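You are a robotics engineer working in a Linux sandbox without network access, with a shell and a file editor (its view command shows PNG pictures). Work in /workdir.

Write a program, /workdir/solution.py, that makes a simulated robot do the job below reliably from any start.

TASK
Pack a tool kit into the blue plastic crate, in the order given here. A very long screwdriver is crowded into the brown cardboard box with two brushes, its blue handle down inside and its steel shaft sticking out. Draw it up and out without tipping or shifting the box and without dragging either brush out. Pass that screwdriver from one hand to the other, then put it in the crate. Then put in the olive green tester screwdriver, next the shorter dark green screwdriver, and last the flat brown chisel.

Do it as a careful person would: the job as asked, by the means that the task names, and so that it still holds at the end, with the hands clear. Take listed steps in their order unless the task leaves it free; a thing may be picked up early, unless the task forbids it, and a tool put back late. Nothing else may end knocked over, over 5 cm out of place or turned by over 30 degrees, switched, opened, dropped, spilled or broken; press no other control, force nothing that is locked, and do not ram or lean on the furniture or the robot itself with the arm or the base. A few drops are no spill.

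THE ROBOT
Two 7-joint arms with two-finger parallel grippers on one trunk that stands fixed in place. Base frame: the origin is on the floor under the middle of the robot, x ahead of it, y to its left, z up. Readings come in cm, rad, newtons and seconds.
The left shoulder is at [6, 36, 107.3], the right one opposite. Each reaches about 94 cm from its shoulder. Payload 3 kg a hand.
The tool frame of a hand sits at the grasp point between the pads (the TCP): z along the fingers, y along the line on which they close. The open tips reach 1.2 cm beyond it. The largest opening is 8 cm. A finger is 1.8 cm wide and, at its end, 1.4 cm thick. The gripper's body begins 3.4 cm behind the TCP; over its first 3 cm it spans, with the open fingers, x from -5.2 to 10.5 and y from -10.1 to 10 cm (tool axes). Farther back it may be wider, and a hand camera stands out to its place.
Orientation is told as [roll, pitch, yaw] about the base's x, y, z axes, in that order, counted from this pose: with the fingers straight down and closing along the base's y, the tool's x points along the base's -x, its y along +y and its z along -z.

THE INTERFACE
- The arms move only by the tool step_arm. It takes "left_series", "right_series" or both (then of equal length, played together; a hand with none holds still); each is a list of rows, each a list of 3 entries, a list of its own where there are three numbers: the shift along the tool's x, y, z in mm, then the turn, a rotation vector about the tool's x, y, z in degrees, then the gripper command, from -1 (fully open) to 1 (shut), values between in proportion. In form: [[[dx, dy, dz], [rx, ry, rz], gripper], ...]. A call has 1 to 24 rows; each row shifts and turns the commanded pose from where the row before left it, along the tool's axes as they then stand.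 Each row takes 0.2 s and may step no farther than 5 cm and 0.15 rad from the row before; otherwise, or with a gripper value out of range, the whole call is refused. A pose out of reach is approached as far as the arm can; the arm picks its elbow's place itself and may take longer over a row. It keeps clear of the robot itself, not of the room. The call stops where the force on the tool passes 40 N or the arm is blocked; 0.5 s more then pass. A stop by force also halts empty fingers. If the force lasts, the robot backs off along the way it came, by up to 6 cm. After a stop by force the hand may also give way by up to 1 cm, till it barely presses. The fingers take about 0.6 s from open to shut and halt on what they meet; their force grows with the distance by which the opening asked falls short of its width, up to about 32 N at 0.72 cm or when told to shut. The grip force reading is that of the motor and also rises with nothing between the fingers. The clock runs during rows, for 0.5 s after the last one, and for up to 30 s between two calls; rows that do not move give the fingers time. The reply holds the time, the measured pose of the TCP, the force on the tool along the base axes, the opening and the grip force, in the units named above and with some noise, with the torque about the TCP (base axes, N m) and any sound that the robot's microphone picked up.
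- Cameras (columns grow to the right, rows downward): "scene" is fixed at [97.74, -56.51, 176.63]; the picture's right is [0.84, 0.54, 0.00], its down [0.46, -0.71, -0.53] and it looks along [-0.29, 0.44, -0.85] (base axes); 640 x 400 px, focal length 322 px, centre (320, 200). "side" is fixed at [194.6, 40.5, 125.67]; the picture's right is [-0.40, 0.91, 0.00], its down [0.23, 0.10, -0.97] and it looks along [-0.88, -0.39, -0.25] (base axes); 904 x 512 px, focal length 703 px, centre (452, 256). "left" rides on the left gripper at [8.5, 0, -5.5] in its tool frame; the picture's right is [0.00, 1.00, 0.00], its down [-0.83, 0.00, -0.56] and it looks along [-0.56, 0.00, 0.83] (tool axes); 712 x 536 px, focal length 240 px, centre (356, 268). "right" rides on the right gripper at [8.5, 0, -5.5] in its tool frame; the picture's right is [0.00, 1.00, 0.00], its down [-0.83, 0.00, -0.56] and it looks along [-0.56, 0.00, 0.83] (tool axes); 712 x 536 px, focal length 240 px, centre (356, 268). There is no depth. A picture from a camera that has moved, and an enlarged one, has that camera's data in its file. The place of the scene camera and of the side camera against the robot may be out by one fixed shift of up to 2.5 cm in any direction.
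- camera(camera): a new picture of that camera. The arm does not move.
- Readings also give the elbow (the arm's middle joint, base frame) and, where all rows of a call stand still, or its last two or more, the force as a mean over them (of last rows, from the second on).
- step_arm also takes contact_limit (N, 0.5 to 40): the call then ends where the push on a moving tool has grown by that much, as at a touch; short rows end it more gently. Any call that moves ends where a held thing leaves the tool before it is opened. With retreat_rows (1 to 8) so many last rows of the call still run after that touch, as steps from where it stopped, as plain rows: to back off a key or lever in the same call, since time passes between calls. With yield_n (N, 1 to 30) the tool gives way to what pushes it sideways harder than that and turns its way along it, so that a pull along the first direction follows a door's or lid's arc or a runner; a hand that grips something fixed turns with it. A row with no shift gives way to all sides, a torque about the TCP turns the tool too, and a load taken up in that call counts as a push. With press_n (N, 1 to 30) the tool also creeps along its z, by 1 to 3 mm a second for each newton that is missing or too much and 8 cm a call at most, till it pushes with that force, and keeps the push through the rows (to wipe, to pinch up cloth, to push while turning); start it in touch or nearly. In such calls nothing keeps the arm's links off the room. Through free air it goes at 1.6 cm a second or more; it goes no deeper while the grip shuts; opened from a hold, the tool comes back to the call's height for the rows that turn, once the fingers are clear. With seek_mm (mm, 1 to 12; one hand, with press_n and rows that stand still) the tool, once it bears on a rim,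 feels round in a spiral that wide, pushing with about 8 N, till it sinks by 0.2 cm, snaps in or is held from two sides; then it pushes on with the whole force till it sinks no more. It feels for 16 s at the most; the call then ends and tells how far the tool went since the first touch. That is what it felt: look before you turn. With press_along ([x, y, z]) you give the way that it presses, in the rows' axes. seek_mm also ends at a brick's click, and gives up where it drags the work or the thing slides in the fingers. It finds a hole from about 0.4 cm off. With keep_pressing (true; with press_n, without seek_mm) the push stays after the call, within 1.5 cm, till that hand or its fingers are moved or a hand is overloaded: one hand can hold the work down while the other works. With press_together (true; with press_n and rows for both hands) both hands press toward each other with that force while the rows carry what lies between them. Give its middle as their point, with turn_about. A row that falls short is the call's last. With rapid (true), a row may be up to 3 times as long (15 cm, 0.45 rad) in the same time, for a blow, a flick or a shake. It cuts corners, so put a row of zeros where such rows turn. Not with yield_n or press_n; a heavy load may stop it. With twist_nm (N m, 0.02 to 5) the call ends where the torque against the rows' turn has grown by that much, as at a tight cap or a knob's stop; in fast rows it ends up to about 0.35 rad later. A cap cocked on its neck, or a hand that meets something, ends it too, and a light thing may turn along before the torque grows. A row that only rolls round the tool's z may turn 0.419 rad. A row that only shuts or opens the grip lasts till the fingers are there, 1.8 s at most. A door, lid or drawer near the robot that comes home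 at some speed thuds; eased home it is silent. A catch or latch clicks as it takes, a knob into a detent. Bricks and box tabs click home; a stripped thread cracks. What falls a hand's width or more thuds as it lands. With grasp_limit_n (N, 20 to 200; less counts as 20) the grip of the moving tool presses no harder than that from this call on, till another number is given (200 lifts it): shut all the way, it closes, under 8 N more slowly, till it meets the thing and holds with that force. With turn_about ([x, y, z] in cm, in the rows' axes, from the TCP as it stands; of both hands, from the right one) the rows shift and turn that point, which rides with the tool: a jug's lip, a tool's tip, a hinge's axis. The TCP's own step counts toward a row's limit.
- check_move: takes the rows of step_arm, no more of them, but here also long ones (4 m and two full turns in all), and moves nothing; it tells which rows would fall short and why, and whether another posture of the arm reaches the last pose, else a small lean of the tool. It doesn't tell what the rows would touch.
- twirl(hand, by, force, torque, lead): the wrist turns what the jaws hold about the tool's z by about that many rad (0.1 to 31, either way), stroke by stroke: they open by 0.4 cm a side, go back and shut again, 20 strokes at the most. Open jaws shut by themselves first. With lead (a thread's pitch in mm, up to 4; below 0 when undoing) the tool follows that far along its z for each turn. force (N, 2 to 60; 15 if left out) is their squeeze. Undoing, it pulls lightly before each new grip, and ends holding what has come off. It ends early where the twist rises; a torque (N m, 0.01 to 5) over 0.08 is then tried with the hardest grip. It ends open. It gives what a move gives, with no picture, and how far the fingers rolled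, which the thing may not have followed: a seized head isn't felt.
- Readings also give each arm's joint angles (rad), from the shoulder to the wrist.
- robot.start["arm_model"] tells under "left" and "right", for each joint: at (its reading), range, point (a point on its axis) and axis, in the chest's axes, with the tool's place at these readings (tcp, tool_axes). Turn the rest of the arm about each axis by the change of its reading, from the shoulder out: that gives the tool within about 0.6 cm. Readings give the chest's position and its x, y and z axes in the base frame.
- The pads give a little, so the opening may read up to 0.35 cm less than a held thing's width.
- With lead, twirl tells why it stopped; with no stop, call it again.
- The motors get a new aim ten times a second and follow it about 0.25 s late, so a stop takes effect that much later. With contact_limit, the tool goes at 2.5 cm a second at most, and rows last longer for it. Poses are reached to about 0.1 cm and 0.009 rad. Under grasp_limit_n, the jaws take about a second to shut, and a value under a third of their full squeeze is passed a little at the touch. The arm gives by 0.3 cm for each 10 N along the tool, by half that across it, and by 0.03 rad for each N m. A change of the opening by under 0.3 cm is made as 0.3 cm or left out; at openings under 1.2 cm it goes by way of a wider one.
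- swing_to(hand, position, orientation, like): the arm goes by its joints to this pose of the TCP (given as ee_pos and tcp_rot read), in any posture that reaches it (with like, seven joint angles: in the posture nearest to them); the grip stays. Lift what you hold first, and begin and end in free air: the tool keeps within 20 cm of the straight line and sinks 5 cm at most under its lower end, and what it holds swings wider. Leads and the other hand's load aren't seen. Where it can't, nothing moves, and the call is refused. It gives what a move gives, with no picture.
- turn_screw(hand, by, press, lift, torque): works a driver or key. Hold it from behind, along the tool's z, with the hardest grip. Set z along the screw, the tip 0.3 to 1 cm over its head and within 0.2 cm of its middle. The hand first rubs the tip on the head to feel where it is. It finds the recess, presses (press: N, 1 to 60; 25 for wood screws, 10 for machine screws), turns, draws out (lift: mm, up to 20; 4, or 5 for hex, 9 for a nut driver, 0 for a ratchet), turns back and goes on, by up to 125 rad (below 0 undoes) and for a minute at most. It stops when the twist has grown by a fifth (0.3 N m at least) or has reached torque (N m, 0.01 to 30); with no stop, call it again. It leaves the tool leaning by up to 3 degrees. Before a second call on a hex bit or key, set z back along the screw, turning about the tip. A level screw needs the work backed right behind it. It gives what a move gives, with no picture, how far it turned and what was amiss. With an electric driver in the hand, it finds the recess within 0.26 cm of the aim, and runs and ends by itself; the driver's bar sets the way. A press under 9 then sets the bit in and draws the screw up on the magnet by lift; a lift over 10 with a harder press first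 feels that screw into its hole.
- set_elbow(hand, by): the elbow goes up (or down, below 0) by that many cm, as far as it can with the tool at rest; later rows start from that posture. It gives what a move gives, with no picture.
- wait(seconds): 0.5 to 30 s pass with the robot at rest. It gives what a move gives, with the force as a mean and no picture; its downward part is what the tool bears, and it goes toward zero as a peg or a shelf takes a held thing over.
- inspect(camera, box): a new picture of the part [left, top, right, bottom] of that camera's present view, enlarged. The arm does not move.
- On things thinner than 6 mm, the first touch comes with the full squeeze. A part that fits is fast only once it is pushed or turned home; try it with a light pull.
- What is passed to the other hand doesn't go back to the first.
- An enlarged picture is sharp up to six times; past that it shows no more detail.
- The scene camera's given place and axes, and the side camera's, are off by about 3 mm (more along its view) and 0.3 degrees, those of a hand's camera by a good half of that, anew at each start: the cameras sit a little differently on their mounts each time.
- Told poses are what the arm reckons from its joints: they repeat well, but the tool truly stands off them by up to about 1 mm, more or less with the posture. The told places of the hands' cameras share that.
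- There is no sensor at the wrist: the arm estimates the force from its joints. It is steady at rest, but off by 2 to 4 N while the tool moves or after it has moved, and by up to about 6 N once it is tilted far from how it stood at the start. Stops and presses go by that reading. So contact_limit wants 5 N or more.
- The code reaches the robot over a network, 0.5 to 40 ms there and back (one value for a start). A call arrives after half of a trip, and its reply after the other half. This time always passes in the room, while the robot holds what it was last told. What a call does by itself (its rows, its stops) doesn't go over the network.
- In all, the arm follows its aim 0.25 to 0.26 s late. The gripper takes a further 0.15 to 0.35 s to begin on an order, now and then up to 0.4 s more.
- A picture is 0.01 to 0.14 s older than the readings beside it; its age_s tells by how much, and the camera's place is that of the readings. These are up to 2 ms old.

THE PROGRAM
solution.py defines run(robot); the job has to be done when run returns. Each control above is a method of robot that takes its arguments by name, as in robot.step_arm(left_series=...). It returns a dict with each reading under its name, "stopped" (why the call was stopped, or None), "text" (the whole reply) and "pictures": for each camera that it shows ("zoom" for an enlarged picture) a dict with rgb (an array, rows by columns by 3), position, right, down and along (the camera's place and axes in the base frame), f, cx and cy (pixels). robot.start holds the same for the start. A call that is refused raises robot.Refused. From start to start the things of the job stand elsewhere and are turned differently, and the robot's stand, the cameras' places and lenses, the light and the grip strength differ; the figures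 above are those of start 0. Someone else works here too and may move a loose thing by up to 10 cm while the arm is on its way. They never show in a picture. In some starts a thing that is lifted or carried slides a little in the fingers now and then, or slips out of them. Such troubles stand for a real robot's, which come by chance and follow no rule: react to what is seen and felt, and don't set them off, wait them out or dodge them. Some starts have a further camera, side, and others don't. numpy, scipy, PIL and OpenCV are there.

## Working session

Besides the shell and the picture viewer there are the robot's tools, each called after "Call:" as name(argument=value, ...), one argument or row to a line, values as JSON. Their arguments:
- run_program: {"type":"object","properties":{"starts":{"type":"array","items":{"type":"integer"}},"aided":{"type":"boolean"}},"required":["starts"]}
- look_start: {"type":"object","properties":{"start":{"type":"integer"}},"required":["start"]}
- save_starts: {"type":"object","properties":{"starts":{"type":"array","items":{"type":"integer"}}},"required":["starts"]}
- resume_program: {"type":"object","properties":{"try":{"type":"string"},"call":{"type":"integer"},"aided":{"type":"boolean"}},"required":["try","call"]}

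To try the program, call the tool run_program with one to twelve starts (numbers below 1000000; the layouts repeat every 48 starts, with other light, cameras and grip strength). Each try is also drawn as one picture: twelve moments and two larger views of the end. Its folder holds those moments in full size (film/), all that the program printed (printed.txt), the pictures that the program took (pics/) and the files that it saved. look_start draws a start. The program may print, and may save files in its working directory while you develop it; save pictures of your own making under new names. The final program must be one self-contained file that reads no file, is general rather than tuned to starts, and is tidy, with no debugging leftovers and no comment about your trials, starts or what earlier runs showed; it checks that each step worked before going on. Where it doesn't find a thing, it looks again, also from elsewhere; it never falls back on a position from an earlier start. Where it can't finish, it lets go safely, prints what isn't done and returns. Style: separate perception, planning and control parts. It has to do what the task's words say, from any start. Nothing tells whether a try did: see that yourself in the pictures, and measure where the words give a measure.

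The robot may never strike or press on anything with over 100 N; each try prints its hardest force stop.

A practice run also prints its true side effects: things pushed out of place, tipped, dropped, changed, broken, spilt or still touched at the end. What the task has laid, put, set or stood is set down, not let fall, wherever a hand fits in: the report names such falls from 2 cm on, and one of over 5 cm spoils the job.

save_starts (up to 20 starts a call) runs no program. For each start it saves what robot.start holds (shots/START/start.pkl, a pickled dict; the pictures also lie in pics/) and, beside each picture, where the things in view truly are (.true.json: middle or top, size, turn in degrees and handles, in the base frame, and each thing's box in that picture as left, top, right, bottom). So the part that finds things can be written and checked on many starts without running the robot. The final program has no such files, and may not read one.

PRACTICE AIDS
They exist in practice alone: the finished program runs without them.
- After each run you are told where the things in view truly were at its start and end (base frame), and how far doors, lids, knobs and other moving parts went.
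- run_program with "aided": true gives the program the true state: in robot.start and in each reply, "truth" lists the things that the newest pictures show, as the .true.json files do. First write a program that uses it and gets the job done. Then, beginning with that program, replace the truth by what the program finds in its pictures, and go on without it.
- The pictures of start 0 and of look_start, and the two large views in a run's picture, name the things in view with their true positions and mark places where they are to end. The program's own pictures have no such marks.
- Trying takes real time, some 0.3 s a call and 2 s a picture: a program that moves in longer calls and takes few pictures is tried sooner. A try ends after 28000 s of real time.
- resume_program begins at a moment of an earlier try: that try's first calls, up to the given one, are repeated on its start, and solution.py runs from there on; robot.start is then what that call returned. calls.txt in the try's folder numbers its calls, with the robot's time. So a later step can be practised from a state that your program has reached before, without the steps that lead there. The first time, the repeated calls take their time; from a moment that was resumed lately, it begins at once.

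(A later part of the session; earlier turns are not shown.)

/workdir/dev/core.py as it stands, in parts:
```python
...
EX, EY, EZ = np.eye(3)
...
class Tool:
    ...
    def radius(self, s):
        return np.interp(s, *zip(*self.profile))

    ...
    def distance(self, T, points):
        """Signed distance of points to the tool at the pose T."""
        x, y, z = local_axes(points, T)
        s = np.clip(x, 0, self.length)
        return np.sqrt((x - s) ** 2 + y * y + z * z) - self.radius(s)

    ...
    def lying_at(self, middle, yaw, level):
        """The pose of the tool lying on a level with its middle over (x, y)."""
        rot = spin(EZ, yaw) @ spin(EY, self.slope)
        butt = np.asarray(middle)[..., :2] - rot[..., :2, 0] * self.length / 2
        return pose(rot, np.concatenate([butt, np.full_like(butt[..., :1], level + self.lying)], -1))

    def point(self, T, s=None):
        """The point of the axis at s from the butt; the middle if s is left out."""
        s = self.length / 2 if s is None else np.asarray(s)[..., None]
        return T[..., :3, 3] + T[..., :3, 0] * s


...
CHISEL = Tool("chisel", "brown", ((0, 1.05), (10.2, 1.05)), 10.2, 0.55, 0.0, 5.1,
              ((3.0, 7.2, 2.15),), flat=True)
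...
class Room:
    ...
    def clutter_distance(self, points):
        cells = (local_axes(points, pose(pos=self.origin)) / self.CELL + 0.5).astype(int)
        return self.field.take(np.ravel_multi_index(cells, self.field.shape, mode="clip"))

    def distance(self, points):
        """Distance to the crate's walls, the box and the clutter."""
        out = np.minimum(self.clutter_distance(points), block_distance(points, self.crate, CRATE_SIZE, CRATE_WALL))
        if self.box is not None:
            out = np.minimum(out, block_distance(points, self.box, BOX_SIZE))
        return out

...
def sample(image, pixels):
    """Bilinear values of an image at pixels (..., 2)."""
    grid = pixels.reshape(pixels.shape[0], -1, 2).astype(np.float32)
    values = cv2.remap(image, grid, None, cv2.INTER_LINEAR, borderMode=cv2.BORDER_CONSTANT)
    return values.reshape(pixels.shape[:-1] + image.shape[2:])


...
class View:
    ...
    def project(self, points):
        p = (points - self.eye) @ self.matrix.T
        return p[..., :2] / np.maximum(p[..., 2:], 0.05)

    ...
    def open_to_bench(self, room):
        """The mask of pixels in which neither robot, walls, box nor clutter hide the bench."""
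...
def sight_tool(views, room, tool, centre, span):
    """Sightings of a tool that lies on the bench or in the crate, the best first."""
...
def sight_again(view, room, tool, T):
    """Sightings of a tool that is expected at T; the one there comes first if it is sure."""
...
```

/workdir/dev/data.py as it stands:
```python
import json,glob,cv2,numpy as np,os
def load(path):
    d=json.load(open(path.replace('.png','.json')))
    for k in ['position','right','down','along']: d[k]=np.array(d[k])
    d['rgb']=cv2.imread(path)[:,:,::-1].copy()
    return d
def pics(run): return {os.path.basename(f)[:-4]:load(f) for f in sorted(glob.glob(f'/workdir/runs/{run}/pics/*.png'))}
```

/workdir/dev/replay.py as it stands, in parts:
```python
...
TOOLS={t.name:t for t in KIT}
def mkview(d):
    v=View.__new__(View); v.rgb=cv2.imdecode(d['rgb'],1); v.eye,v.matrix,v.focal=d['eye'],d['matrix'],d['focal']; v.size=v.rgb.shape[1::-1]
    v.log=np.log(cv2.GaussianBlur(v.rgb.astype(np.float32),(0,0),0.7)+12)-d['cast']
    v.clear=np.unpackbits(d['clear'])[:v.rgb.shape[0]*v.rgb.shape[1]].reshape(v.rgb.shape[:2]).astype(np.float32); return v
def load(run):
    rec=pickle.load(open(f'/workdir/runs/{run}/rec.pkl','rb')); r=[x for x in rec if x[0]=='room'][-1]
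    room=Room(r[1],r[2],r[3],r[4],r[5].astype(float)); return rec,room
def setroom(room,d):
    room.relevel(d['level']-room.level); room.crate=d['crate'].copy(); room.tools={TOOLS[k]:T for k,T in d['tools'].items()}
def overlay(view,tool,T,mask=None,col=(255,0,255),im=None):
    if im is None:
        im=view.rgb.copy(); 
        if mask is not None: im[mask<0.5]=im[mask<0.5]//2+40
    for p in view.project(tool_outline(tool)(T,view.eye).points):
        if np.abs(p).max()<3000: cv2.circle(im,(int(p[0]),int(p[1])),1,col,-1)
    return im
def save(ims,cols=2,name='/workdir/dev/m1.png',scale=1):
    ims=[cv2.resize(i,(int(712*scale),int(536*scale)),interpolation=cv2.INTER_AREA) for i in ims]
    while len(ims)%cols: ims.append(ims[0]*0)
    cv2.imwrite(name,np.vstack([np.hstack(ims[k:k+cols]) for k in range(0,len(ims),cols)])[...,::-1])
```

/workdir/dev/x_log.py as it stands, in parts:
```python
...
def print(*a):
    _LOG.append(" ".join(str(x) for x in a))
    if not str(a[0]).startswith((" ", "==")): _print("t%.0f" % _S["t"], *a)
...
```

```bash
cd /workdir; sed -n 330,644p src/b_perception.py
```

```text
            line = outline(T, view.eye)
            edge, seen = edge_profiles(view, mask, line, colour, reach)
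            tables.append(edge[seen])
            slopes.append((np.c_[line.normals, np.cross(line.points - pivot, line.normals)] @ freedoms.T)[seen])
        table, slope = np.vstack(tables), np.vstack(slopes) * scale / reach * MIDDLE
        table[:, [0, -1]] = 0
        best = np.zeros(len(freedoms))
        for spread in (1.0, 0.35, 0.12):
            tried = np.vstack([best, best + trials * spread])
            index = np.clip(np.rint(tried @ slope.T).astype(int) + MIDDLE, 0, STEPS - 1)
            total = table[np.arange(len(table)), index].sum(1)
            best = tried[np.argmax(total - 0.01 * total.max() * (tried ** 2).sum(1))]
        move = best * scale @ freedoms
        T = pose(spin(move[3:]), pivot + move[:3]) @ shifted(T, -pivot)
        pivot = pivot + move[:3]
    return T


def outline_match(views, masks, outline, colour, T, slack):
    """For each part of an outline that is in view, how far its edges stand out from
    their surroundings; and the share of the outline that the first view shows."""
    shifts = np.linspace(-1.2, 1.2, STEPS)
    parts, matches, shown = [], [], []
    for view, mask in zip(views, masks):
        line = outline(T, view.eye)
        edge, seen = edge_profiles(view, mask, line, colour, 1.2)
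        match = edge[:, np.abs(shifts) < slack].max(1) - 0.7 * edge[:, shifts > slack + 0.4].mean(1)
        parts.append(line.parts[seen])
        matches.append(match[seen])
        shown.append(seen.mean())
    parts, matches = np.concatenate(parts), np.concatenate(matches)
    return {k: matches[parts == k].mean() for k in np.unique(parts) if np.sum(parts == k) > 2}, shown[0]


def level_freedoms(T, along, across, turn):
    forward = spin(EZ, heading(T))
    return [np.r_[forward[:, 0] * along, 0, 0, 0], np.r_[forward[:, 1] * across, 0, 0, 0],
            np.r_[0, 0, 0, EZ * turn]]


def crate_outline(T, eye):
    """The crate's outer edges as they stand against the bench: the rim's, or the foot's."""
    local_eye = (eye - T[:3, 3]) @ T[:3, :3]
    points, normals = [], []
    for axis, side in itertools.product((0, 1), (-1, 1)):
        outward, along = np.eye(3)[axis] * side, np.eye(3)[1 - axis]
        half = CRATE_SIZE[axis] / 2
        if local_eye @ outward - half < 0.04 * (local_eye[2] - CRATE_SIZE[2]):
            middle = outward * half + EZ * (CRATE_SIZE[2] - 0.4)
        else:
            middle = outward * (half - 0.3) + 0.4 * EZ
        line = middle + np.linspace(-1, 1, 20)[:, None] * along * (CRATE_SIZE[1 - axis] / 2 - 3.5)
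        across = unit(np.cross(along, line - local_eye))
        points.append(line)
        normals.append(across * np.sign(across @ outward)[:, None])
    return Outline(carry(T, np.vstack(points)), np.vstack(normals) @ T[:3, :3].T,
                   np.repeat(np.arange(4), 20), np.ones(80, bool))


def crate_match(views, T, masks=None):
    """How well the crate fits at T; 0 if too little of it is in view."""
    match, _ = outline_match(views, masks or [view.clear for view in views], crate_outline, "blue", T, 0.55)
    ends, sides = ([m for k, m in match.items() if k // 2 == axis] for axis in (0, 1))
    return min(np.mean(ends), np.mean(sides)) if ends and sides else 0.0


def fit_crate(views, T, rise=0.0):
    """The crate's pose near T, its height free by rise, and how well it fits."""
    freedoms = level_freedoms(T, 2.0, 2.0, 0.08) + [np.r_[EZ * rise, 0, 0, 0]]
    T = fit_outline(views, [view.clear for view in views], crate_outline, "blue", T, T[:3, 3], freedoms, (2.0, 1.5))
    return T, crate_match(views, T)


def seek_crate(view, T, span, turn=0.0, rise=0.0):
    """The crate's pose within a span and a turn of T, and how well it fits."""
    shifts = np.linspace(-span, span, int(span) + 1)
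    starts = [T @ pose(spin(EZ, yaw), (x, y, 0)) for x, y, yaw
              in zip(*combinations(shifts, shifts, np.linspace(-turn, turn, int(turn / 0.06) + 1)))]
    starts.sort(key=lambda start: -crate_match([view], start))
    return max((fit_crate([view], start, rise) for start in starts[:12]), key=lambda fit: fit[1])


def follow_crate(view, earlier, T):
    """The crate's new pose if it has left the pose T, at which an earlier view of the same camera shows it."""
    masks = [view.clear * earlier.clear]
    if crate_match([view], T, masks) >= crate_match([earlier], T, masks) - 0.3:
        return None
    moved, match = seek_crate(view, T, 11, 0.36)
    fresh = match > max(0.5, crate_match([earlier], moved, masks) + 0.3)
    return moved if fresh and np.dot(gap(moved, T), (1, 20)) > 1.5 else None


def end_on(eye, tool, T):
    """Whether an eye sees a tool's handle so nearly from one end that its place along the axis is lost."""
    return abs(unit(tool.point(T, tool.handle / 2) - eye) @ T[:3, 0]) > 0.8


def tool_outline(tool):
    """A function that gives a tool's outline. Its parts: the two sides, the ends, the shaft."""
    s = np.linspace(0.4, tool.handle - 0.3, 22)
    if not tool.flat:
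        s = np.r_[s, np.linspace(tool.handle + 0.8, tool.length - 0.6, 10 + int(tool.length / 3))]
    widening = (tool.radius(s + 0.2) - tool.radius(s - 0.2)) / 0.4

    def outline(T, eye):
        axis = T[:3, 0]
        centres = tool.point(T, np.r_[s, 0, tool.handle]) + T[:3, 2] * tool.lying * tool.flat
        rays = unit(centres - eye)
        across = unit(np.cross(axis, rays))
        ahead = np.cross(rays, across)
        spoke = T[:3, 1] * np.sign(across @ T[:3, 1])[:, None] if tool.flat else across
        points, normals, parts = [], [], []
        for part, side in enumerate((-1, 1)):
            points.append(centres[:-2] + side * spoke[:-2] * tool.radius(s)[:, None])
            normals.append(unit(side * across[:-2] - ahead[:-2] * widening[:, None]))
            parts.append(np.where(s < tool.handle, part, 3))
        for k, side, radius in ((-2, -1, tool.radius(0)), (-1, 1, tool.radius(tool.handle))):
            if end_on(eye, tool, T):
                continue
            bulge = 0 if tool.flat else radius * abs(rays[k] @ axis)
            spread = np.linspace(-0.6, 0.6, 6)[:, None] * spoke[k] * radius
            points.append(centres[k] + side * ahead[k] * bulge + spread)
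            normals.append(np.tile(side * ahead[k], (6, 1)))
            parts.append(np.full(6, 2))
        parts = np.concatenate(parts)
        return Outline(np.vstack(points), np.vstack(normals), parts, (parts < 3) & (not tool.flat))

    return outline


@dataclass
class Sighting:
    pose: np.ndarray
    score: float      # how well the part in view fits, in outline and in colour
    edges: float      # how well its outline alone fits
    shown: float      # the share of the outline that is in view
    shaft: float = 0  # how plainly its shaft is seen


def fit_tool(view, mask, tool, T, freedoms, reaches, pivot):
    outline = tool_outline(tool)
    T = fit_outline([view], [mask], outline, tool.colour, T, pivot, freedoms, reaches)
    match, shown = outline_match([view], [mask], outline, tool.colour, T, 0.2)
    if not match:
        return Sighting(T, 0.0, 0.0, 0.0)
    spine = tool.point(T, np.linspace(0.1, 0.9, 12) * tool.handle)
    skin = view.project(np.vstack([spine + T[:3, 1] * k * tool.radius(2.0) for k in (-0.5, 0, 0.5)]))
    tint = colour_match(sample(view.log, skin), tool.colour)[sample(mask, skin) > 0.99]
    tint = ramp(tint.mean(), 0.3, 0.7) if len(tint) > 5 else 1.0
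    edges = np.mean(list(match.values()))
    return Sighting(T, tint * (edges + min(match.values())) / 2, edges, shown, tint * match.get(3, 0))


def as_seen(tool, in_crate):
    """The tool with the colour that tells it from the ground that it lies on."""
    return replace(tool, colour="deep blue") if in_crate and tool.colour == "blue" else tool


def fit_lying(view, mask, room, tool, T):
    freedoms = level_freedoms(T, 0.0 if end_on(view.eye, tool, T) else 1.6, 1.0, 2.5 / tool.length)
    return fit_tool(view, mask, as_seen(tool, room.in_crate(tool.point(T))), T, freedoms, (1.6, 0.8, 0.4),
                    tool.point(T, tool.handle / 2))


# ---- finding the tools ------------------------------------------------------

def handle_guesses(tool, view, mask, chart, z):
    """Middles and headings of the tool, from patches of its handle's colour."""
    patch = chart.warp(view, colour_match(view.log, tool.colour) * mask, z) > 0.5
    patch = cv2.morphologyEx(patch.astype(np.uint8), cv2.MORPH_CLOSE, np.ones((3, 3)))
    patch = cv2.morphologyEx(patch, cv2.MORPH_OPEN, np.ones((3, 3)))
    count, labels, stats, _ = cv2.connectedComponentsWithStats(patch)
    share = stats[:, cv2.CC_STAT_AREA] * chart.cell ** 2 / (tool.handle * 2 * tool.radius(tool.handle / 2))
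    fitting = [k for k in range(1, count) if 0.25 < share[k] < 2.5]
    for k in sorted(fitting, key=lambda k: abs(np.log(share[k])))[:3]:
        points = chart.place(np.argwhere(labels == k)[:, ::-1])
        axis = np.linalg.eigh(np.cov(points.T))[1][:, 1]
        for way in (axis, -axis):
            yield points.mean(0) + way * (tool.length - tool.handle) / 2, np.arctan2(way[1], way[0])


def bar_guesses(tool, view, mask, chart, z):
    """Middles and headings of the tool, from calm rectangles of its size with edges all round."""
    layers = np.dstack([chart.warp(view, view.log, z), chart.warp(view, mask, z)])
    length, half = int(tool.length / chart.cell), round(tool.radius(0) / chart.cell)
    side = int(np.hypot(*chart.size))
    found = []
    for degrees in range(0, 180, 3):
        turn = cv2.getRotationMatrix2D((chart.size[0] / 2, chart.size[1] / 2), degrees, 1)
        turn[:, 2] += (side - np.array(chart.size)) / 2
        turned = cv2.warpAffine(layers, turn, (side, side))
        steps = []
        for axis, window in ((0, (5, 1)), (1, (1, 5))):
            smooth = cv2.blur(turned, window)
            before, after = np.roll(smooth, 1, axis), np.roll(smooth, -1, axis)
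            step = np.sqrt(cv2.transform((after - before) ** 2, np.float32([[1, 1, 1, 0]])))
            steps.append(step / (step + 0.12) * (np.minimum(before[..., 3], after[..., 3]) > 0.99))
        lines, ends = cv2.blur(steps[0], (length, 1)), cv2.blur(steps[1], (1, 2 * half))
        ridge, ends = cv2.dilate(lines, np.ones((3, 1))), cv2.dilate(ends, np.ones((1, 3)))
        score = np.minimum(np.roll(ridge, half, 0), np.roll(ridge, -half, 0))
        score += 0.4 * np.minimum(np.roll(ends, length // 2, 1), np.roll(ends, -(length // 2), 1))
        score -= 0.5 * (ridge + np.roll(lines, 2 * half, 0) + np.roll(lines, -2 * half, 0))
        _, top, _, cell = cv2.minMaxLoc(score)
        found.append((top, chart.place(cv2.invertAffineTransform(turn) @ (*cell, 1)), np.radians(degrees)))
    chosen = []
    for _, middle, yaw in sorted(found, key=lambda row: -row[0]):
        if len(chosen) < 5 and all(np.linalg.norm(middle - other) > 2.5 for other, _ in chosen):
            chosen.append((middle, yaw))
    return chosen


def search_chart(view, mask, room, centre, span):
    """A chart of the part of the bench within span of the centre that a view shows, or None."""
    coarse = Chart(np.asarray(centre[:2]) - span, np.asarray(centre[:2]) + span, 1.0)
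    points = coarse.points(room.level)
    points = points[(coarse.warp(view, mask, room.level) > 0.99) & (room.inland(points) > -4)]
    return Chart(points.min(0)[:2] - 1, points.max(0)[:2] + 1, 0.15) if len(points) > 20 else None


def could_lie(room, tool, T):
    """Whether a tool at T would lie neither through the crate's wall nor where another tool does."""
    inside = room.in_crate(tool.point(T, np.linspace(0, tool.length, 20)))
    spine = tool.point(T, np.linspace(0, tool.handle, 7))
    return inside.all() == inside.any() and np.median(room.tool_distance(spine, tool)) > 0.2


def sight_tool(views, room, tool, centre, span):
    """Sightings of a tool that lies on the bench or in the crate, the best first."""
    sightings = []
    for view in views:
        mask = view.open_to_bench(room)
        chart = search_chart(view, mask, room, centre, span)
        if chart is None:
            continue
        guess = bar_guesses if tool.flat else handle_guesses
        z = room.floor(centre) + tool.lying * (1 + tool.flat)
        for looks in dict.fromkeys([tool, as_seen(tool, True)]):
            for middle, yaw in guess(looks, view, mask, chart, z):
                T = tool.lying_at(middle, yaw, room.floor(np.r_[middle, 0]))
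                if room.inland(middle) > -2 and not end_on(view.eye, tool, T):
                    sightings.append(fit_lying(view, mask, room, tool, T))
    sightings = [s for s in sightings if s.shown > 0.4 and could_lie(room, tool, s.pose)]
    return sorted(sightings, key=lambda s: -s.score * min(s.shown + 0.3, 1) - s.shaft)


def sight_again(view, room, tool, T):
    """Sightings of a tool that is expected at T; the one there comes first if it is sure."""
    there = fit_lying(view, view.open_to_bench(room), room, tool, T)
    if there.edges > SURE_EDGES and there.shown > 0.6 and not tool.flat:
        return [replace(there, score=there.edges)]
    if there.score > SURE_SCORE and there.shown > 0.15:
        return [there]
    others = sight_tool([view], room, tool, tool.point(T), 17)
    return sorted(others + [there] * bool(there.shown > 0.15), key=lambda s: -s.score - s.shaft)


def fit_standing(views, room, tool, T):
    """Fits a tool that stands on its butt in the box to the end of its shaft."""
    def outline(at, eye):
        line = tool_outline(tool)(at, eye)
        bare = local_axes(line.points, at)[0] > tool.length - BARE_SHAFT
        return Outline(*(column[bare] for column in astuple(line)))

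    masks = [view.clear for view in views]
    freedoms = [np.kron(size, T[:3, axis]) for axis in (1, 2) for size in ((1.2, 0), (0, 0.1))]
    T = fit_outline(views, masks, outline, tool.colour, T, tool.point(T, tool.length - BARE_SHAFT / 2),
                    freedoms, (1.6, 0.8, 0.4))
    match, shown = outline_match(views, masks, outline, tool.colour, T, 0.2)
    score = sum(match.values())
    return Sighting(shifted(T, T[:3, 0] * (room.level + tool.radius(0) - T[2, 3]) / T[2, 0]), score, score, shown)


def sight_standing(views, room, tool):
    """Sightings of a tool that sticks out of the box, from the lines out of it that run through clutter."""
    if room.box is None:
        return []
    rng, half = np.random.default_rng(0), BOX_SIZE[:2] / 2 - BOX_WALL
    butts, rims = (carry(room.box, np.c_[rng.uniform(-half, half, (100000, 2)), np.full(100000, z)])
                   for z in (tool.radius(0), BOX_SIZE[2]))
    axes = unit(rims - butts)
    shafts = butts + axes * np.linspace(tool.length - BARE_SHAFT, tool.length - 1, 9)[:, None, None]
    misses = np.minimum(room.clutter_distance(shafts), 2).mean(0)
    sightings = []
    for k in np.argsort(misses)[:8]:
        if misses[k] < 1.0:
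            rot = spin(EZ, np.arctan2(axes[k, 1], axes[k, 0])) @ spin(EY, -np.arcsin(axes[k, 2]))
            sightings.append(fit_standing(views, room, tool, pose(rot, butts[k])))
    return sorted(sightings, key=lambda s: -s.score)


def unchanged(view, earlier, points):
    """Whether two views of a fixed camera show the same at those of the points that both have in sight."""
    pixels = view.project(points)
    pixels = pixels[sample(view.clear * earlier.clear, pixels) > 0.99]
    return len(pixels) < 50 or np.corrcoef([sample(v.log, pixels).ravel() for v in (view, earlier)])[0, 1] > 0.7


def sight_held(view, hold, tcp):
    """A sighting, in a view from the side, of a held tool that may have slid or swung between the fingers."""
    tool, expected, closing = hold.tool, tcp @ hold.grip, tcp[:3, 1]
    step = 1.6 / hold.lever
    slides, swings = combinations(np.arange(-5, 6) * 2.0, np.arange(-int(0.9 / step), int(0.9 / step) + 1) * step)
    oddness = np.hypot(slides / 2.5, swings / 0.25)
    best, best_merit = None, -np.inf
    for k in np.argsort(oddness):
        if best and best_merit > SURE_SCORE and oddness[k] > 0.6:
            break
        T = pose(spin(closing, swings[k]), tcp[:3, 3]) @ shifted(expected, expected[:3, 0] * slides[k] - tcp[:3, 3])
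        freedoms = [np.r_[T[:3, 0] * 1.5, 0, 0, 0], np.r_[np.cross(T[:3, 0], closing) * 0.8, 0, 0, 0],
                    np.r_[0, 0, 0, closing * step]]
        sighting = fit_tool(view, view.clear, tool, T, freedoms, (1.5, 0.7, 0.4), tcp[:3, 3])
        merit = sighting.score * min(sighting.shown / 0.3, 1) - 0.02 * oddness[k]
        if merit > best_merit:
            best, best_merit = sighting, merit
    return best
```

```bash
cd /workdir; ls runs/034_start34/film; cat > dev/t_34.py <<'E'
from replay import *
rec,room=load('034_start34')
s=[r for r in rec if r[0]=='sight' and r[3]=='chisel'][0]
setroom(room,s[2]); views=[mkview(v) for v in s[1]]
out=sight_tool(views,room,CHISEL,s[4],s[5])
for o in out[:5]:
    p=CHISEL.point(o.pose,np.linspace(0,10.2,5)); print(CHISEL.point(o.pose),'%.2f %.2f %.2f'%(o.score,o.edges,o.shown),room.distance(p))
v=views[1]; im=v.rgb.copy()
for o in out[:3]: im=overlay(v,CHISEL,o.pose,im=im)
ag=[r for r in rec if r[0]=='again'][1]; v2=mkview(ag[1][0])
fs=sorted(glob.glob('/workdir/runs/034_start34/film/*'))
ims=[im,v2.rgb]+[cv2.imread(f)[...,::-1][100:300,0:266] for f in fs[2:6]]
save(ims,cols=2,scale=0.8)
E
dev/py dev/t_34.py
```

```text
00_0s.png
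01_66s.png
02_91s.png
03_120s.png
04_157s.png
05_179s.png
06_206s.png
07_240s.png
08_285s.png
09_349s.png
10_416s.png
11_454s.png
[ 85.76 -51.18  75.64] 0.58 0.69 0.61 [1.34 0.6  1.7  2.16 1.2 ]
[ 82.19 -47.36  75.64] 0.51 0.62 0.80 [2.16 2.16 0.6  0.6  2.16]
[ 50.69 -21.48  75.64] 0.49 0.54 1.00 [26.49 24.07 21.69 19.34 17.05]
[ 59.75 -30.84  75.64] 0.20 0.25 1.00 [23.64 22.02 19.86 17.7  15.55]
[89.28 38.17 76.84] 0.00 0.68 1.00 [3.42 3.97 3.99 4.01 4.03]
```

View /workdir/dev/m1.png

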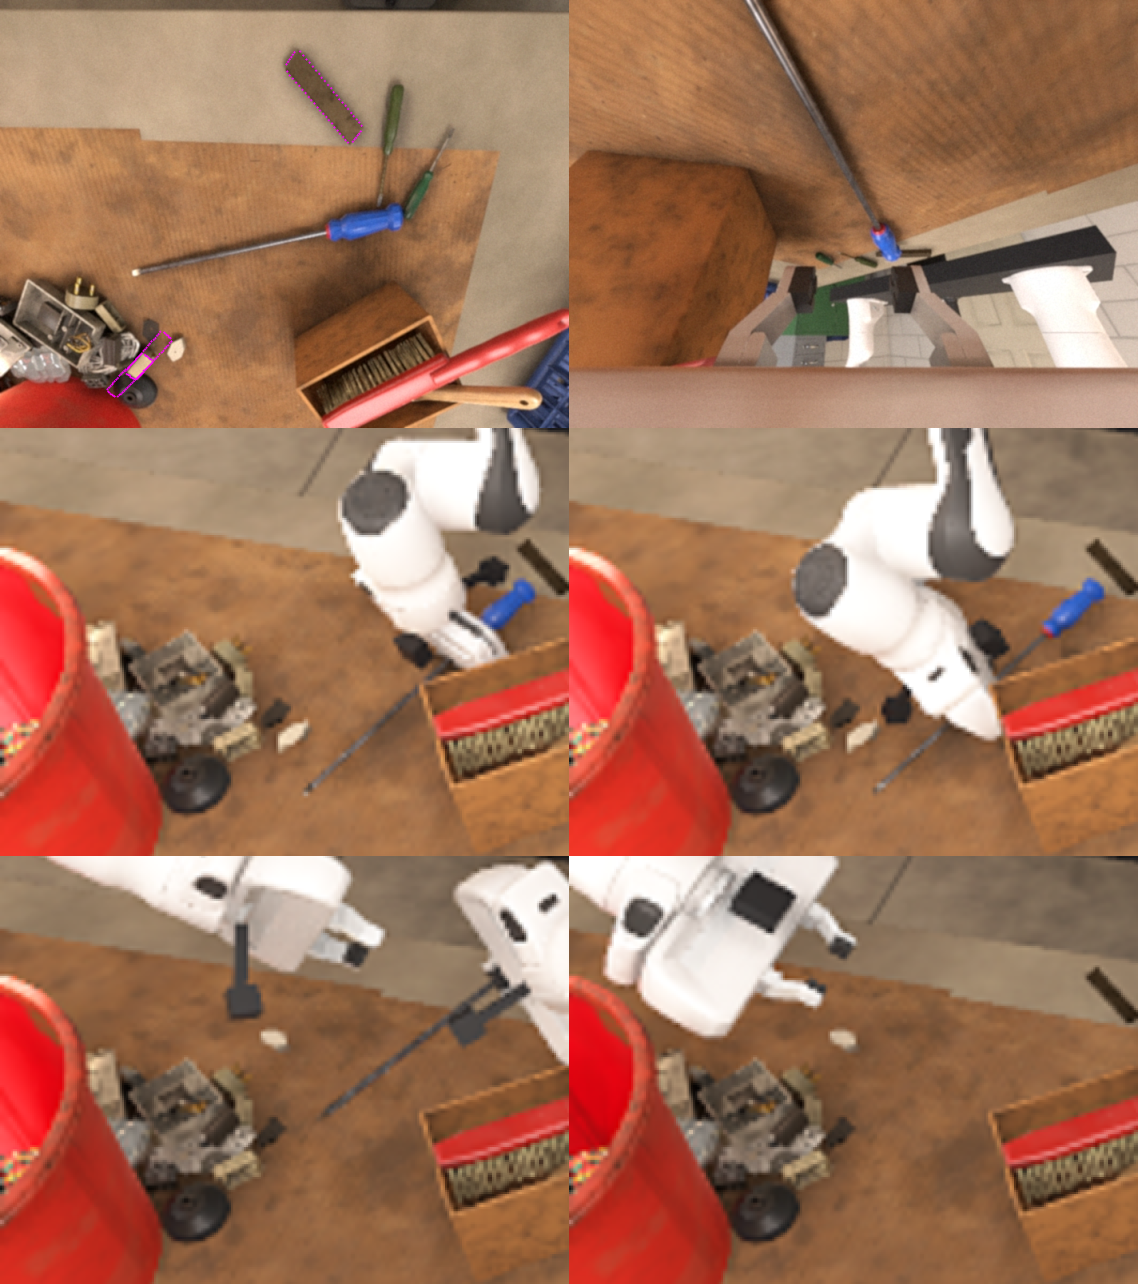

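```bash
cd /workdir; cat > dev/t_ch.py <<'E'
from replay import *
import os
rows=[]
for run in sorted(os.listdir('/workdir/runs')):
    if run[:3] not in sys.argv[1:] or not os.path.exists(f'/workdir/runs/{run}/rec.pkl'): continue
    try: rec,room=load(run)
    except Exception as e: continue
    for s in rec:
        if s[0]=='sight' and s[3]=='chisel' and s[7]:
            setroom(room,s[2])
            for d in s[1]:
                v=mkview(d); mask=v.open_to_bench(room)
                for o in sight_tool([v],room,CHISEL,s[4],s[5]):
                    if o.score<0.25: continue
                    T=o.pose; tool=CHISEL
                    spine = tool.point(T, np.linspace(0.1, 0.9, 12) * tool.handle)+0.55*EZ
                    skin = v.project(np.vstack([spine + T[:3, 1] * k * tool.radius(2.0) for k in (-0.5, 0, 0.5)]))
                    c=sample(v.log,skin)[sample(mask,skin)>0.99]
                    err=np.linalg.norm(CHISEL.point(T)[:2]-s[7][0][:2])
                    print(run,'TRUE ' if err<1.5 else 'false','s%.2f e%.2f v%.2f'%(o.score,o.edges,o.shown),'std %.2f'%c.mean(1).std(),'clut %.1f'%np.median(room.clutter_distance(spine)),'err %.1f'%err,CHISEL.point(T)[:2],flush=True)
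E
(OMP_NUM_THREADS=1 dev/py dev/t_ch.py 017 > /tmp/a.txt &  OMP_NUM_THREADS=1 dev/py dev/t_ch.py 028 034 > /tmp/b.txt; wait); cat /tmp/a.txt /tmp/b.txt > /tmp/c.txt; grep false /tmp/c.txt | sort -k3 -r | head -40; grep TRUE /tmp/c.txt | sort -k7 -r | head -8;  grep TRUE /tmp/c.txt | sort -k3 | head -8; grep -c TRUE /tmp/c.txt
```

```text
034_start34 false s0.58 e0.69 v0.61 std 0.54 clut 1.8 err 46.2 [ 85.76 -51.18]
034_start34 false s0.51 e0.62 v0.80 std 0.29 clut 1.5 err 41.0 [ 82.19 -47.36]
034_start72 false s0.44 e0.58 v1.00 std 0.28 clut 6.6 err 37.3 [ 94.99 -37.97]
028_start84 false s0.44 e0.48 v1.00 std 0.30 clut 3.3 err 34.9 [ 82.33 -41.  ]
028_start23 false s0.40 e0.45 v0.95 std 0.16 clut 27.4 err 2.2 [ 57.57 -27.34]
034_start35 false s0.40 e0.44 v1.00 std 0.20 clut 5.2 err 35.7 [ 85.58 -45.02]
034_start32 false s0.39 e0.45 v1.00 std 0.09 clut 24.4 err 3.4 [65.09 -1.19]
034_start72 false s0.37 e0.53 v0.80 std 0.27 clut 6.6 err 36.8 [ 94.67 -34.75]
017_start50 false s0.37 e0.45 v1.00 std 0.12 clut 26.7 err 29.1 [ 80.49 -16.34]
034_start33 false s0.36 e0.54 v1.00 std 0.06 clut 10.5 err 25.3 [ 70.32 -27.68]
034_start28 false s0.36 e0.49 v1.00 std 0.60 clut 2.3 err 31.7 [ 86.65 -47.92]
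034_start28 false s0.36 e0.45 v1.00 std 0.15 clut 25.5 err 24.8 [ 75.97 -21.21]
017_start54 false s0.36 e0.43 v1.00 std 0.13 clut 25.0 err 18.3 [ 80.78 -21.15]
028_start54 false s0.36 e0.42 v1.00 std 0.13 clut 25.6 err 18.2 [ 80.7  -21.16]
017_start84 false s0.35 e0.47 v1.00 std 0.33 clut 3.0 err 39.9 [ 88.59 -40.05]
028_start7 false s0.35 e0.47 v1.00 std 0.12 clut 17.7 err 27.8 [ 80.86 -16.21]
028_start23 false s0.35 e0.42 v1.00 std 0.14 clut 26.7 err 19.2 [ 75.97 -16.5 ]
034_start35 false s0.35 e0.39 v1.00 std 0.18 clut 6.9 err 35.0 [ 88.77 -40.1 ]
017_start84 false s0.34 e0.36 v1.00 std 0.14 clut 20.6 err 14.6 [ 60.48 -35.08]
028_start84 false s0.33 e0.36 v1.00 std 0.14 clut 20.6 err 14.5 [ 60.49 -35.01]
034_start28 false s0.32 e0.57 v1.00 std 0.57 clut 2.6 err 36.6 [ 90.83 -50.84]
017_start48 false s0.32 e0.37 v1.00 std 0.18 clut 17.9 err 21.1 [ 50.45 -17.28]
017_start48 false s0.31 e0.43 v1.00 std 0.31 clut 14.5 err 17.4 [ 50.47 -21.34]
028_start7 false s0.30 e0.47 v1.00 std 0.20 clut 17.0 err 28.0 [ 81.24 -16.68]
017_start79 false s0.30 e0.43 v1.00 std 0.09 clut 33.7 err 29.8 [70.   -1.58]
028_start15 false s0.30 e0.39 v1.00 std 0.15 clut 27.5 err 19.3 [68.85 -0.58]
034_start33 false s0.29 e0.52 v1.00 std 0.02 clut 20.8 err 28.6 [ 59.97 -28.87]
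028_start7 false s0.29 e0.44 v1.00 std 0.14 clut 16.9 err 26.5 [ 81.   -21.81]
034_start72 false s0.29 e0.41 v1.00 std 0.07 clut 33.1 err 23.4 [65.42  3.29]
017_start48 false s0.29 e0.41 v1.00 std 0.07 clut 31.8 err 33.6 [69.19 -5.11]
028_start54 false s0.29 e0.38 v1.00 std 0.15 clut 31.2 err 5.5 [66.   -5.44]
034_start31 false s0.28 e0.51 v1.00 std 0.16 clut 13.4 err 25.2 [ 81.23 -21.06]
017_start75 false s0.28 e0.43 v1.00 std 0.08 clut 33.9 err 30.5 [69.84 -6.4 ]
017_start68 false s0.28 e0.43 v1.00 std 0.07 clut 30.7 err 34.1 [59.75 -6.16]
028_start23 false s0.28 e0.41 v1.00 std 0.11 clut 41.9 err 8.0 [65.45  3.94]
017_start70 false s0.28 e0.37 v1.00 std 0.15 clut 16.2 err 35.2 [ 63.93 -32.95]
017_start54 false s0.28 e0.37 v1.00 std 0.13 clut 21.6 err 18.4 [ 80.65 -26.71]
028_start54 false s0.27 e0.46 v1.00 std 0.15 clut 6.5 err 26.0 [90.1   1.31]
017_start48 false s0.27 e0.45 v1.00 std 0.02 clut 7.8 err 9.6 [ 59.3  -27.39]
028_start54 false s0.27 e0.42 v1.00 std 0.08 clut 26.8 err 23.0 [69.74 -1.46]
034_start28 TRUE  s0.40 e0.49 v1.00 std 0.12 clut 34.6 err 0.3 [84.08 35.72]
028_start54 TRUE  s0.45 e0.46 v1.00 std 0.11 clut 32.1 err 0.1 [ 67.29 -10.86]
034_start32 TRUE  s0.47 e0.49 v1.00 std 0.11 clut 27.2 err 0.3 [58.38 -9.88]
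034_start32 TRUE  s0.47 e0.47 v1.00 std 0.10 clut 25.7 err 0.3 [61.99 -3.21]
034_start73 TRUE  s0.44 e0.49 v1.00 std 0.10 clut 20.8 err 0.7 [71.29  1.53]
034_start34 TRUE  s0.39 e0.42 v1.00 std 0.10 clut 18.4 err 0.1 [55.81 -5.24]
017_start48 TRUE  s0.57 e0.60 v0.70 std 0.10 clut 0.6 err 0.2 [ 58.03 -36.87]
017_start53 TRUE  s0.48 e0.56 v1.00 std 0.09 clut 50.4 err 0.2 [83.58 33.67]
017_start53 TRUE  s0.26 e0.53 v1.00 std 0.08 clut 50.1 err 0.6 [84.13 33.51]
028_start54 TRUE  s0.29 e0.31 v1.00 std 0.07 clut 32.3 err 0.2 [ 67.2  -10.68]
028_start54 TRUE  s0.37 e0.38 v1.00 std 0.06 clut 32.3 err 0.1 [ 67.2  -10.81]
034_start35 TRUE  s0.38 e0.41 v1.00 std 0.06 clut 19.0 err 0.2 [64.69  0.69]
017_start48 TRUE  s0.39 e0.42 v1.00 std 0.09 clut 41.0 err 0.2 [87.57 20.41]
034_start34 TRUE  s0.39 e0.42 v1.00 std 0.10 clut 18.4 err 0.1 [55.81 -5.24]
028_start54 TRUE  s0.39 e0.43 v1.00 std 0.07 clut 33.8 err 0.2 [ 62.55 -23.46]
017_start54 TRUE  s0.39 e0.43 v1.00 std 0.07 clut 34.0 err 0.2 [ 62.53 -23.44]
61
```

```bash
cd /workdir; cat > dev/t_ch.py <<'E'
from replay import *
import os
out=[]
for run in sorted(os.listdir('/workdir/runs')):
    if run[:3] not in sys.argv[1:] or not os.path.exists(f'/workdir/runs/{run}/rec.pkl'): continue
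    try: rec,room=load(run)
    except Exception as e: continue
    c=room.clutter
    for s in rec:
        if s[0]=='sight' and s[7] and len(s[1])==2:
            t=TOOLS[s[3]]; T=t.lying_at(np.array(s[7][0]),np.radians(s[7][1]),room.level)
            low=c[c[:,2]<room.level+1]
            near=low[t.distance(T,low)<2] if len(low) else []
            if len(near):
                al=c[np.linalg.norm(c[:,:2]-near[:,:2].mean(0),axis=1)<4]
                print('CLUTTER ON',run,t.name,len(near),al.min(0),al.max(0))
        if s[0]=='again' and s[3]=='chisel' and s[5]:
            setroom(room,s[2])
            v=mkview(s[1][0]); mask=v.open_to_bench(room)
            for o in sight_again(v,room,CHISEL,s[4])[:1]:
                    T=o.pose; tool=CHISEL
                    spine = tool.point(T, np.linspace(0.1, 0.9, 12) * tool.handle)
                    skin = v.project(np.vstack([spine + T[:3, 1] * k * tool.radius(2.0) for k in (-0.5, 0, 0.5)]))
                    cc=sample(v.log,skin)[sample(mask,skin)>0.99]
                    err=np.linalg.norm(CHISEL.point(T)[:2]-s[5][0][:2])
                    out.append((round(float(cc.mean(1).std()),2),run,round(o.score,2),round(o.edges,2),round(o.shown,2),round(err,1)))
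for o in sorted(out)[::-1][:10]: print(*o)
print(len(out),sorted(float(o[2]) for o in out)[:15])
E
dev/py dev/t_ch.py 017 028 034
```

```text
CLUTTER ON 017_start48 long screwdriver 18 [ 81.  -41.4  75. ] [ 81.6 -37.8  79.2]
CLUTTER ON 017_start48 chisel 30 [ 55.8 -39.6  75. ] [ 58.8 -34.8  79.2]
CLUTTER ON 017_start51 long screwdriver 22 [ 84.  -53.4  75. ] [ 90.6 -48.   81. ]
CLUTTER ON 028_start51 long screwdriver 6 [ 85.2 -52.8  75. ] [ 91.2 -48.6  81. ]
CLUTTER ON 034_start30 long screwdriver 16 [ 75.  -16.2  75.6] [ 76.8 -13.2  78.6]
CLUTTER ON 034_start33 long screwdriver 62 [ 80.4 -30.6  75. ] [ 83.4 -23.4  79.2]
CLUTTER ON 034_start73 long screwdriver 42 [ 79.2 -24.   75.6] [ 81.6 -17.4  79.8]
0.29 017_start53 0.56 0.57 1.0 1.1
0.28 017_start85 0.59 0.6 1.0 0.7
0.28 017_start68 0.61 0.61 1.0 1.0
0.19 028_start7 0.48 0.5 1.0 0.2
0.19 028_start23 0.55 0.6 1.0 0.8
0.19 017_start75 0.61 0.63 1.0 0.2
0.18 017_start70 0.5 0.51 1.0 0.1
0.17 034_start37 0.54 0.56 1.0 1.0
0.17 034_start35 0.54 0.55 1.0 0.8
0.17 017_start75 0.6 0.62 1.0 0.2
85 [0.27000001072883606, 0.38999998569488525, 0.4000000059604645, 0.4000000059604645, 0.41999998688697815, 0.4300000071525574, 0.4300000071525574, 0.4399999976158142, 0.4399999976158142, 0.44999998807907104, 0.46000000834465027, 0.46000000834465027, 0.46000000834465027, 0.4699999988079071, 0.47999998927116394]
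```

```bash
cd /workdir; cut -c1-190 runs/034_start35/log.txt | awk '/no longer lies/{p=1} /tester screwdriver is in/{exit} p' | grep -v "plan look" | head -70; grep "crate moved" runs/034_start35/log.txt | cut -c1-150 | uniq | head -20
```

```text
Setback: the tester screwdriver no longer lies by the fingers.
== recover
    #99 t262 l 1r [72.2, 2.06, 76.63] [ 0.    0.58 -2.22] w 5.79 F [0.6, 1.0, 1.5]  
    #100 t266 l 16r c [69.48, -1.52, 83.24] [ 0.    0.58 -2.22] w 5.79 F [1.4, 1.5, 0.7]  
== fetch tester screwdriver
  plan take the tester screwdriver [ 2.58 -0.56  0.65  0.71  0.59  5.09 -2.11 -0.16 -0.16 -2.14] cost 9.9 1.0s
  plan take the tester screwdriver [ 3.43 -0.12  0.66  0.69 63.81 -0.92 -2.09  0.05 -0.04  0.  ] cost 9.4 1.1s
  plan take the tester screwdriver [ 4.2   0.74  0.25  0.84 60.02 -2.72 -1.31 -0.02 -0.02  0.  ] cost 11.0 0.8s
  route left 1 0.0s
    #101 t271 l 2r [69.75, -2.97, 85.35] [-0.01  0.66 -2.21] w 5.79 F [1.1, -0.2, -1.4]  
    #102 camera {'camera': 'left'}
  sight tester screwdriver [61.14  3.72 75.72] -169 s0.65 e0.71 v1.00 | [66.52  4.65 75.72] 9 s0.35 e0.58 v1.00 true ([61.0, 3.9, 75.7], -169.0, 23) 0.1s
  again tester screwdriver [61.14  3.72 75.72] -169 s0.65 e0.71 v1.00 | [66.52  4.65 75.72] 9 s0.35 e0.58 v1.00 | [70.93  0.39 75.72] -173 s0.00 e0.20 v1.00 expected [70.39  1.63 75.72] true
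== fetch tester screwdriver
  plan take the tester screwdriver [ 4.2   0.9   0.34  0.37 -2.59  2.97 -1.81 -0.14 -0.29 -0.74] cost 5.9 0.7s
  plan take the tester screwdriver [  4.2    0.9    0.32   0.42  68.9  -11.22   2.98  -0.     0.03   0.  ] cost 6.2 0.8s
  plan take the tester screwdriver [  4.12   0.65   0.25   0.51  66.65 -12.02   2.52   0.06  -0.     0.  ] cost 7.9 3.4s
  route left 3 0.1s
    #103 t281 l 18r [64.52, -1.95, 86.92] [ 0.49  0.03 -0.81] w 4.8 F [0.2, -0.3, -1.5]  
    #104 t285 l 18r [59.39, -0.9, 88.27] [-0.01 -0.34  0.57] w 4.8 F [1.7, 0.0, -0.4]  
    #105 t286 l 3r [59.75, 2.02, 87.0] [ 0.   -0.34  0.56] w 4.8 F [-0.5, 0.0, 0.0]  
    #106 camera {'camera': 'left'}
  again tester screwdriver [60.82  3.83 75.72] -168 s0.76 e0.76 v1.00 expected [61.14  3.72 75.72] true ([61.0, 3.9, 75.7], -169.0, 23) 0.0s
    #107 t287 l 2r [60.02, 2.6, 85.01] [ 0.   -0.34  0.58] w 4.8 F [1.1, 0.9, -0.6]  
    #108 t291 l 17r c [62.37, 4.14, 77.34] [ 0.   -0.34  0.59] w 4.8 F [-1.4, 0.5, 2.1]  
    #109 t294 l 24r c [62.38, 4.16, 76.48] [ 0.   -0.34  0.59] w 4.8 F [-0.7, 1.4, 2.3] stopped in row 13 (left hand): the force on the tool changed by as much as was asked; the commanded po
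    #110 t295 l 2r [62.37, 4.14, 76.58] [ 0.   -0.34  0.59] w 4.8 F [-0.8, 1.4, 1.6]  
    #111 camera {'camera': 'left'}
  last tester screwdriver [60.82  3.83 75.76] -168 s0.25 e0.58 v1.00 expected [60.82  3.83 75.76] true ([61.0, 3.9, 75.7], -169.0, 23)
    #112 t296 l 1r [62.37, 4.14, 76.59] [ 0.   -0.34  0.59] w 1.29 F [-0.7, 1.4, 1.8]  
    #113 t297 l 1r [62.37, 4.15, 76.59] [ 0.   -0.34  0.59] w 1.26 F [-0.8, 1.4, 1.8]  
    #114 t298 l 7r c [62.33, 4.14, 79.03] [-0.   -0.34  0.59] w 0.0 F [0.2, 1.9, -1.5] stopped in row 5 (left hand): the held thing left the tool; the commanded pose is now the measured one 
Setback: the left hand lost what it held.
== recover
    #115 t299 l 1r [62.33, 4.14, 79.04] [-0.   -0.34  0.59] w 0.0 F [0.3, 2.0, -1.7]  
    #116 t299 l 1r [62.33, 4.15, 79.03] [-0.   -0.34  0.59] w 0.0 F [0.3, 2.0, -1.7]  
    #117 t303 l 17r c [60.1, 2.62, 86.6] [-0.   -0.34  0.59] w 0.0 F [0.7, 1.6, -1.6]  
== fetch tester screwdriver
  route left 1 0.1s
    #118 t306 l 11r [62.77, 3.83, 103.32] [0.   0.44 0.75] w 0.0 F [-1.8, 2.2, 1.6]  
    #119 t308 l 1r [62.77, 3.8, 103.31] [0.   0.44 0.75] w 8.01 F [-1.8, 2.3, 1.6]  
    #120 inspect {'camera': 'left', 'box': [66, 13, 653, 455]}
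  sight tester screwdriver [60.67  3.23 75.76] -147 s0.60 e0.67 v1.00 true ([60.9, 3.3, 75.7], -146.0, 23) 0.1s
  plan take the tester screwdriver [ 4.17  0.61  0.28 -0.02 -5.75  1.49  0.68  0.19 -0.14 -2.38] cost 2.6 0.9s
  route left 1 0.1s
    #121 t312 l 11r [59.51, 2.56, 87.12] [ 0.   -0.28  0.55] w 3.99 F [-0.3, 0.9, -0.6]  
    #122 camera {'camera': 'left'}
  again tester screwdriver [60.66  3.22 75.76] -147 s0.74 e0.74 v1.00 expected [60.67  3.23 75.76] true ([60.9, 3.3, 75.7], -146.0, 23) 0.0s
    #123 t313 l 2r [60.06, 2.87, 85.17] [-0.   -0.28  0.56] w 3.99 F [-0.1, 0.1, 1.9]  
    #124 t317 l 17r c [62.11, 4.13, 77.4] [-0.   -0.28  0.56] w 3.99 F [0.4, 0.3, 2.0]  
    #125 t320 l 24r c [62.11, 4.1, 76.43] [-0.   -0.28  0.56] w 3.99 F [0.5, 2.0, 3.0] stopped in row 14 (left hand): the force on the tool changed by as much as was asked; the commanded pos
    #126 t321 l 2r [62.1, 4.14, 76.54] [-0.   -0.28  0.56] w 3.99 F [0.4, 2.0, 2.4]  
    #127 camera {'camera': 'left'}
  last tester screwdriver [60.67  3.2  75.74] -147 s0.00 e0.54 v1.00 expected [60.66  3.22 75.74] true ([60.9, 3.3, 75.7], -146.0, 23)
    #128 t322 l 1r [62.12, 4.13, 76.55] [ 0.01 -0.28  0.55] w 1.26 F [0.7, 1.8, 2.1]  
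    #129 t323 l 1r [62.11, 4.13, 76.55] [ 0.01 -0.28  0.55] w 1.26 F [0.7, 1.9, 2.1]  
    #130 t325 l 7r c [62.08, 4.11, 80.04] [ 0.01 -0.28  0.55] w 1.26 F [0.0, -0.5, -1.7]  
== stow
    #131 camera {'camera': 'scene'}
  crate moved False 0.0s match 0.58 [('box', [92.6, -5.1, 82.6]), ('plastic crate', [82.0, 23.0, 83.5])]
  plan lay the tester screwdriver in the crate [-3.1   2.52  0.71  0.14 -0.19 -0.99] cost 1.0 0.3s
  route left 3 0.1s
    #132 t327 l 5r [59.88, -2.68, 86.08] [ 0.01 -0.28  0.55] w 1.26 F [0.5, 1.4, -1.3]  
    #133 t329 l 8r [69.39, 0.88, 98.05] [-0.03 -0.25  0.59] w 1.26 F [0.2, -0.7, -0.5]  
    #134 t332 l 12r [84.85, 20.55, 97.52] [-0.14 -0.08  0.76] w 1.26 F [-0.5, 0.6, -1.2]  
    #135 camera {'camera': 'scene'}
  crate moved False 0.0s match 0.57 [('box', [92.6, -5.1, 82.6]), ('plastic crate', [82.0, 23.0, 83.5])]
    #136 t336 l 24r c [84.91, 20.55, 90.97] [-0.15 -0.08  0.76] w 1.26 F [0.1, 0.5, -1.1] stopped in row 10 (left hand): the force on the tool changed by as much as was asked; the commanded 
    #137 t337 l 24r c [84.83, 20.49, 90.68] [-0.15 -0.08  0.76] w 1.26 F [-0.2, -0.2, -1.0] stopped in row 3 (left hand): the force on the tool changed by as much as was asked; the commanded
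Setback: the left hand was held up 11.5 cm short.
  crate moved False 0.0s match 0.58 [('box', [92.6, -5.1, 82.6])]
  crate moved False 0.0s match 0.57 [('box', [92.6, -5.1, 82.6]), ('plastic crate', [82.0, 23.0, 83.5])]
  crate moved False 0.0s match 0.58 [('box', [92.6, -5.1, 82.6]), ('plastic crate', [82.0, 23.0, 83.5])]
  crate moved False 0.0s match 0.57 [('box', [92.6, -5.1, 82.6]), ('plastic crate', [82.0, 23.0, 83.5])]
  crate moved False 0.0s match 0.57 [('box', [92.7, -5.5, 82.5]), ('plastic crate', [82.0, 23.0, 83.5])]
  crate moved False 0.0s match 0.58 [('box', [92.7, -5.5, 82.5]), ('plastic crate', [82.0, 23.0, 83.5])]
  crate moved False 0.0s match 0.52 [('box', [92.7, -5.5, 82.5]), ('plastic crate', [82.0, 23.0, 83.5])]
  crate moved False 0.0s match 0.57 [('box', [92.7, -5.5, 82.5]), ('plastic crate', [82.0, 23.0, 83.5])]
  crate moved False 0.0s match 0.58 [('box', [92.7, -5.5, 82.5])]
  crate moved False 0.0s match 0.58 [('box', [92.7, -5.5, 82.5]), ('plastic crate', [82.0, 23.0, 83.5])]
  crate moved False 0.0s match 0.57 [('box', [92.7, -5.5, 82.5]), ('plastic crate', [82.0, 23.0, 83.5])]
```

```bash
cd /workdir; ls runs/034_start35/pics | head -30; cat runs/034_start35/pics/003_left.json 2>/dev/null | head -30; sed -n 1,40p dev/t_perc.py
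```

```text
000_left.json
000_left.png
000_right.json
000_right.png
000_scene.json
000_scene.png
000_side.json
000_side.png
002_left.json
002_left.png
003_right.json
003_right.png
005_left.json
005_left.png
006_right.json
006_right.png
009_left.json
009_left.png
010_right.json
010_right.png
012_left.json
012_left.png
013_right.json
013_right.png
015_left.json
015_left.png
016_right.json
016_right.png
017_zoom.json
017_zoom.png
import sys,time,pickle,os
sys.path.insert(0,'/workdir/dev')
from core import *
import core
from data import pics; from tab import truth
CAM=np.array([8.5,0,-5.5]); CAX=np.array([[0,1,0],[-0.8274,0,-0.5616],[-0.5616,0,0.8274]])
def mk(p,opening=8,cast=0.):
    v=View(p,cast); R=np.array([p['right'],p['down'],p['along']]).T@CAX
    v.blank_hand(pose(R,v.eye-R@CAM),opening); return v
def mkall(p):
    casts={h:colour_cast(mk(p['000_'+h])) for h in ['left','right']}
    return {k:mk(v,8,casts['left' if v['position'][1]>0 else 'right']) for k,v in p.items() if k[:3]!='000'}
def true_room(T):
    c=T['resale crate']; b=T['box']
    box=pose(spin(EZ,np.radians(b['yaw'])),(*b['centre'][:2],75))
    pts=np.vstack([chain((-20.3,y,z),(8,y,z),0.5)[:,:3] for y in (-1,0,1) for z in (16,17,18)]+[chain((-14.2,y,z+21),(-5,y,z+11),0.5)[:,:3] for y in (3.5,4.5,5.5) for z in (-1,0,1)])
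    ex=T['long']['centre'][0]; edge=53 if ex>79.5 else 48 if ex>73 else 43
    return Room(75.,np.array([[edge,-80],[125,-80],[125,50],[edge,50.]]),pose(spin(EZ,np.radians(c['yaw'])),(*c['top'][:2],75)),box,carry(box,pts))
NAMES={LONG:'long',TESTER:'tester screwdriver',SHORT:'short',CHISEL:'cold chisel'}
def err(T,t,mod=180):
    c=t.get('centre',t.get('top')); return np.round(T[:2,3]-c[:2],2),round((np.degrees(heading(T))-t['yaw']+mod/2)%mod-mod/2,1)
def report(views,room,T):
    for tool in KIT:
        t0=time.time(); S=sight_tool(views,room,tool,np.array([60,0,75.]),np.array([40,55])); t=T[NAMES[tool]]
        if not S: print('  ',tool.name,'NONE'); continue
        s=S[0]; P=pose(s.pose[:3,:3],tool.point(s.pose))
        rivals=[x.score for x in S if np.linalg.norm(tool.point(x.pose)-P[:3,3])>1.5]
        e=err(P,t,180 if tool.flat else 360); print(' |',tool.name[:2],'%.1f %.0f'%(np.linalg.norm(e[0]),e[1]),'%.2f/%.2f'%(s.score,max(rivals,default=0)),'%.0fs'%(time.time()-t0) if tool.flat else '',end='\n' if tool.flat else '')
if __name__=='__main__':
  for s in sys.argv[1:]:
    T=truth(int(s)%48); fn=f'/workdir/dev/cloud{s}.pkl'
    if os.path.exists(f'/workdir/runs/007_start{s}'):
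        p=mkall(pics(f'007_start{s}')); print(s,end=''); report([v for k,v in p.items() if k.endswith('zoom')],true_room(T),T); continue
    p=mkall(pics(f'008_start{s}'))
    V={h:[v for k,v in p.items() if k.endswith(h)] for h in ['right','left']}
    if not os.path.exists(fn):
        t0=time.time(); C=[stereo_cloud(v[4],v[:4]) for v in V.values()]; print('stereo',time.time()-t0)
        pickle.dump(C,open(fn,'wb'))
    C=pickle.load(open(fn,'rb')); t0=time.time()
    room=build_room(np.vstack([c[0] for c in C]),np.vstack([c[1] for c in C]),V['left'][::2]+V['right'][4:])
```

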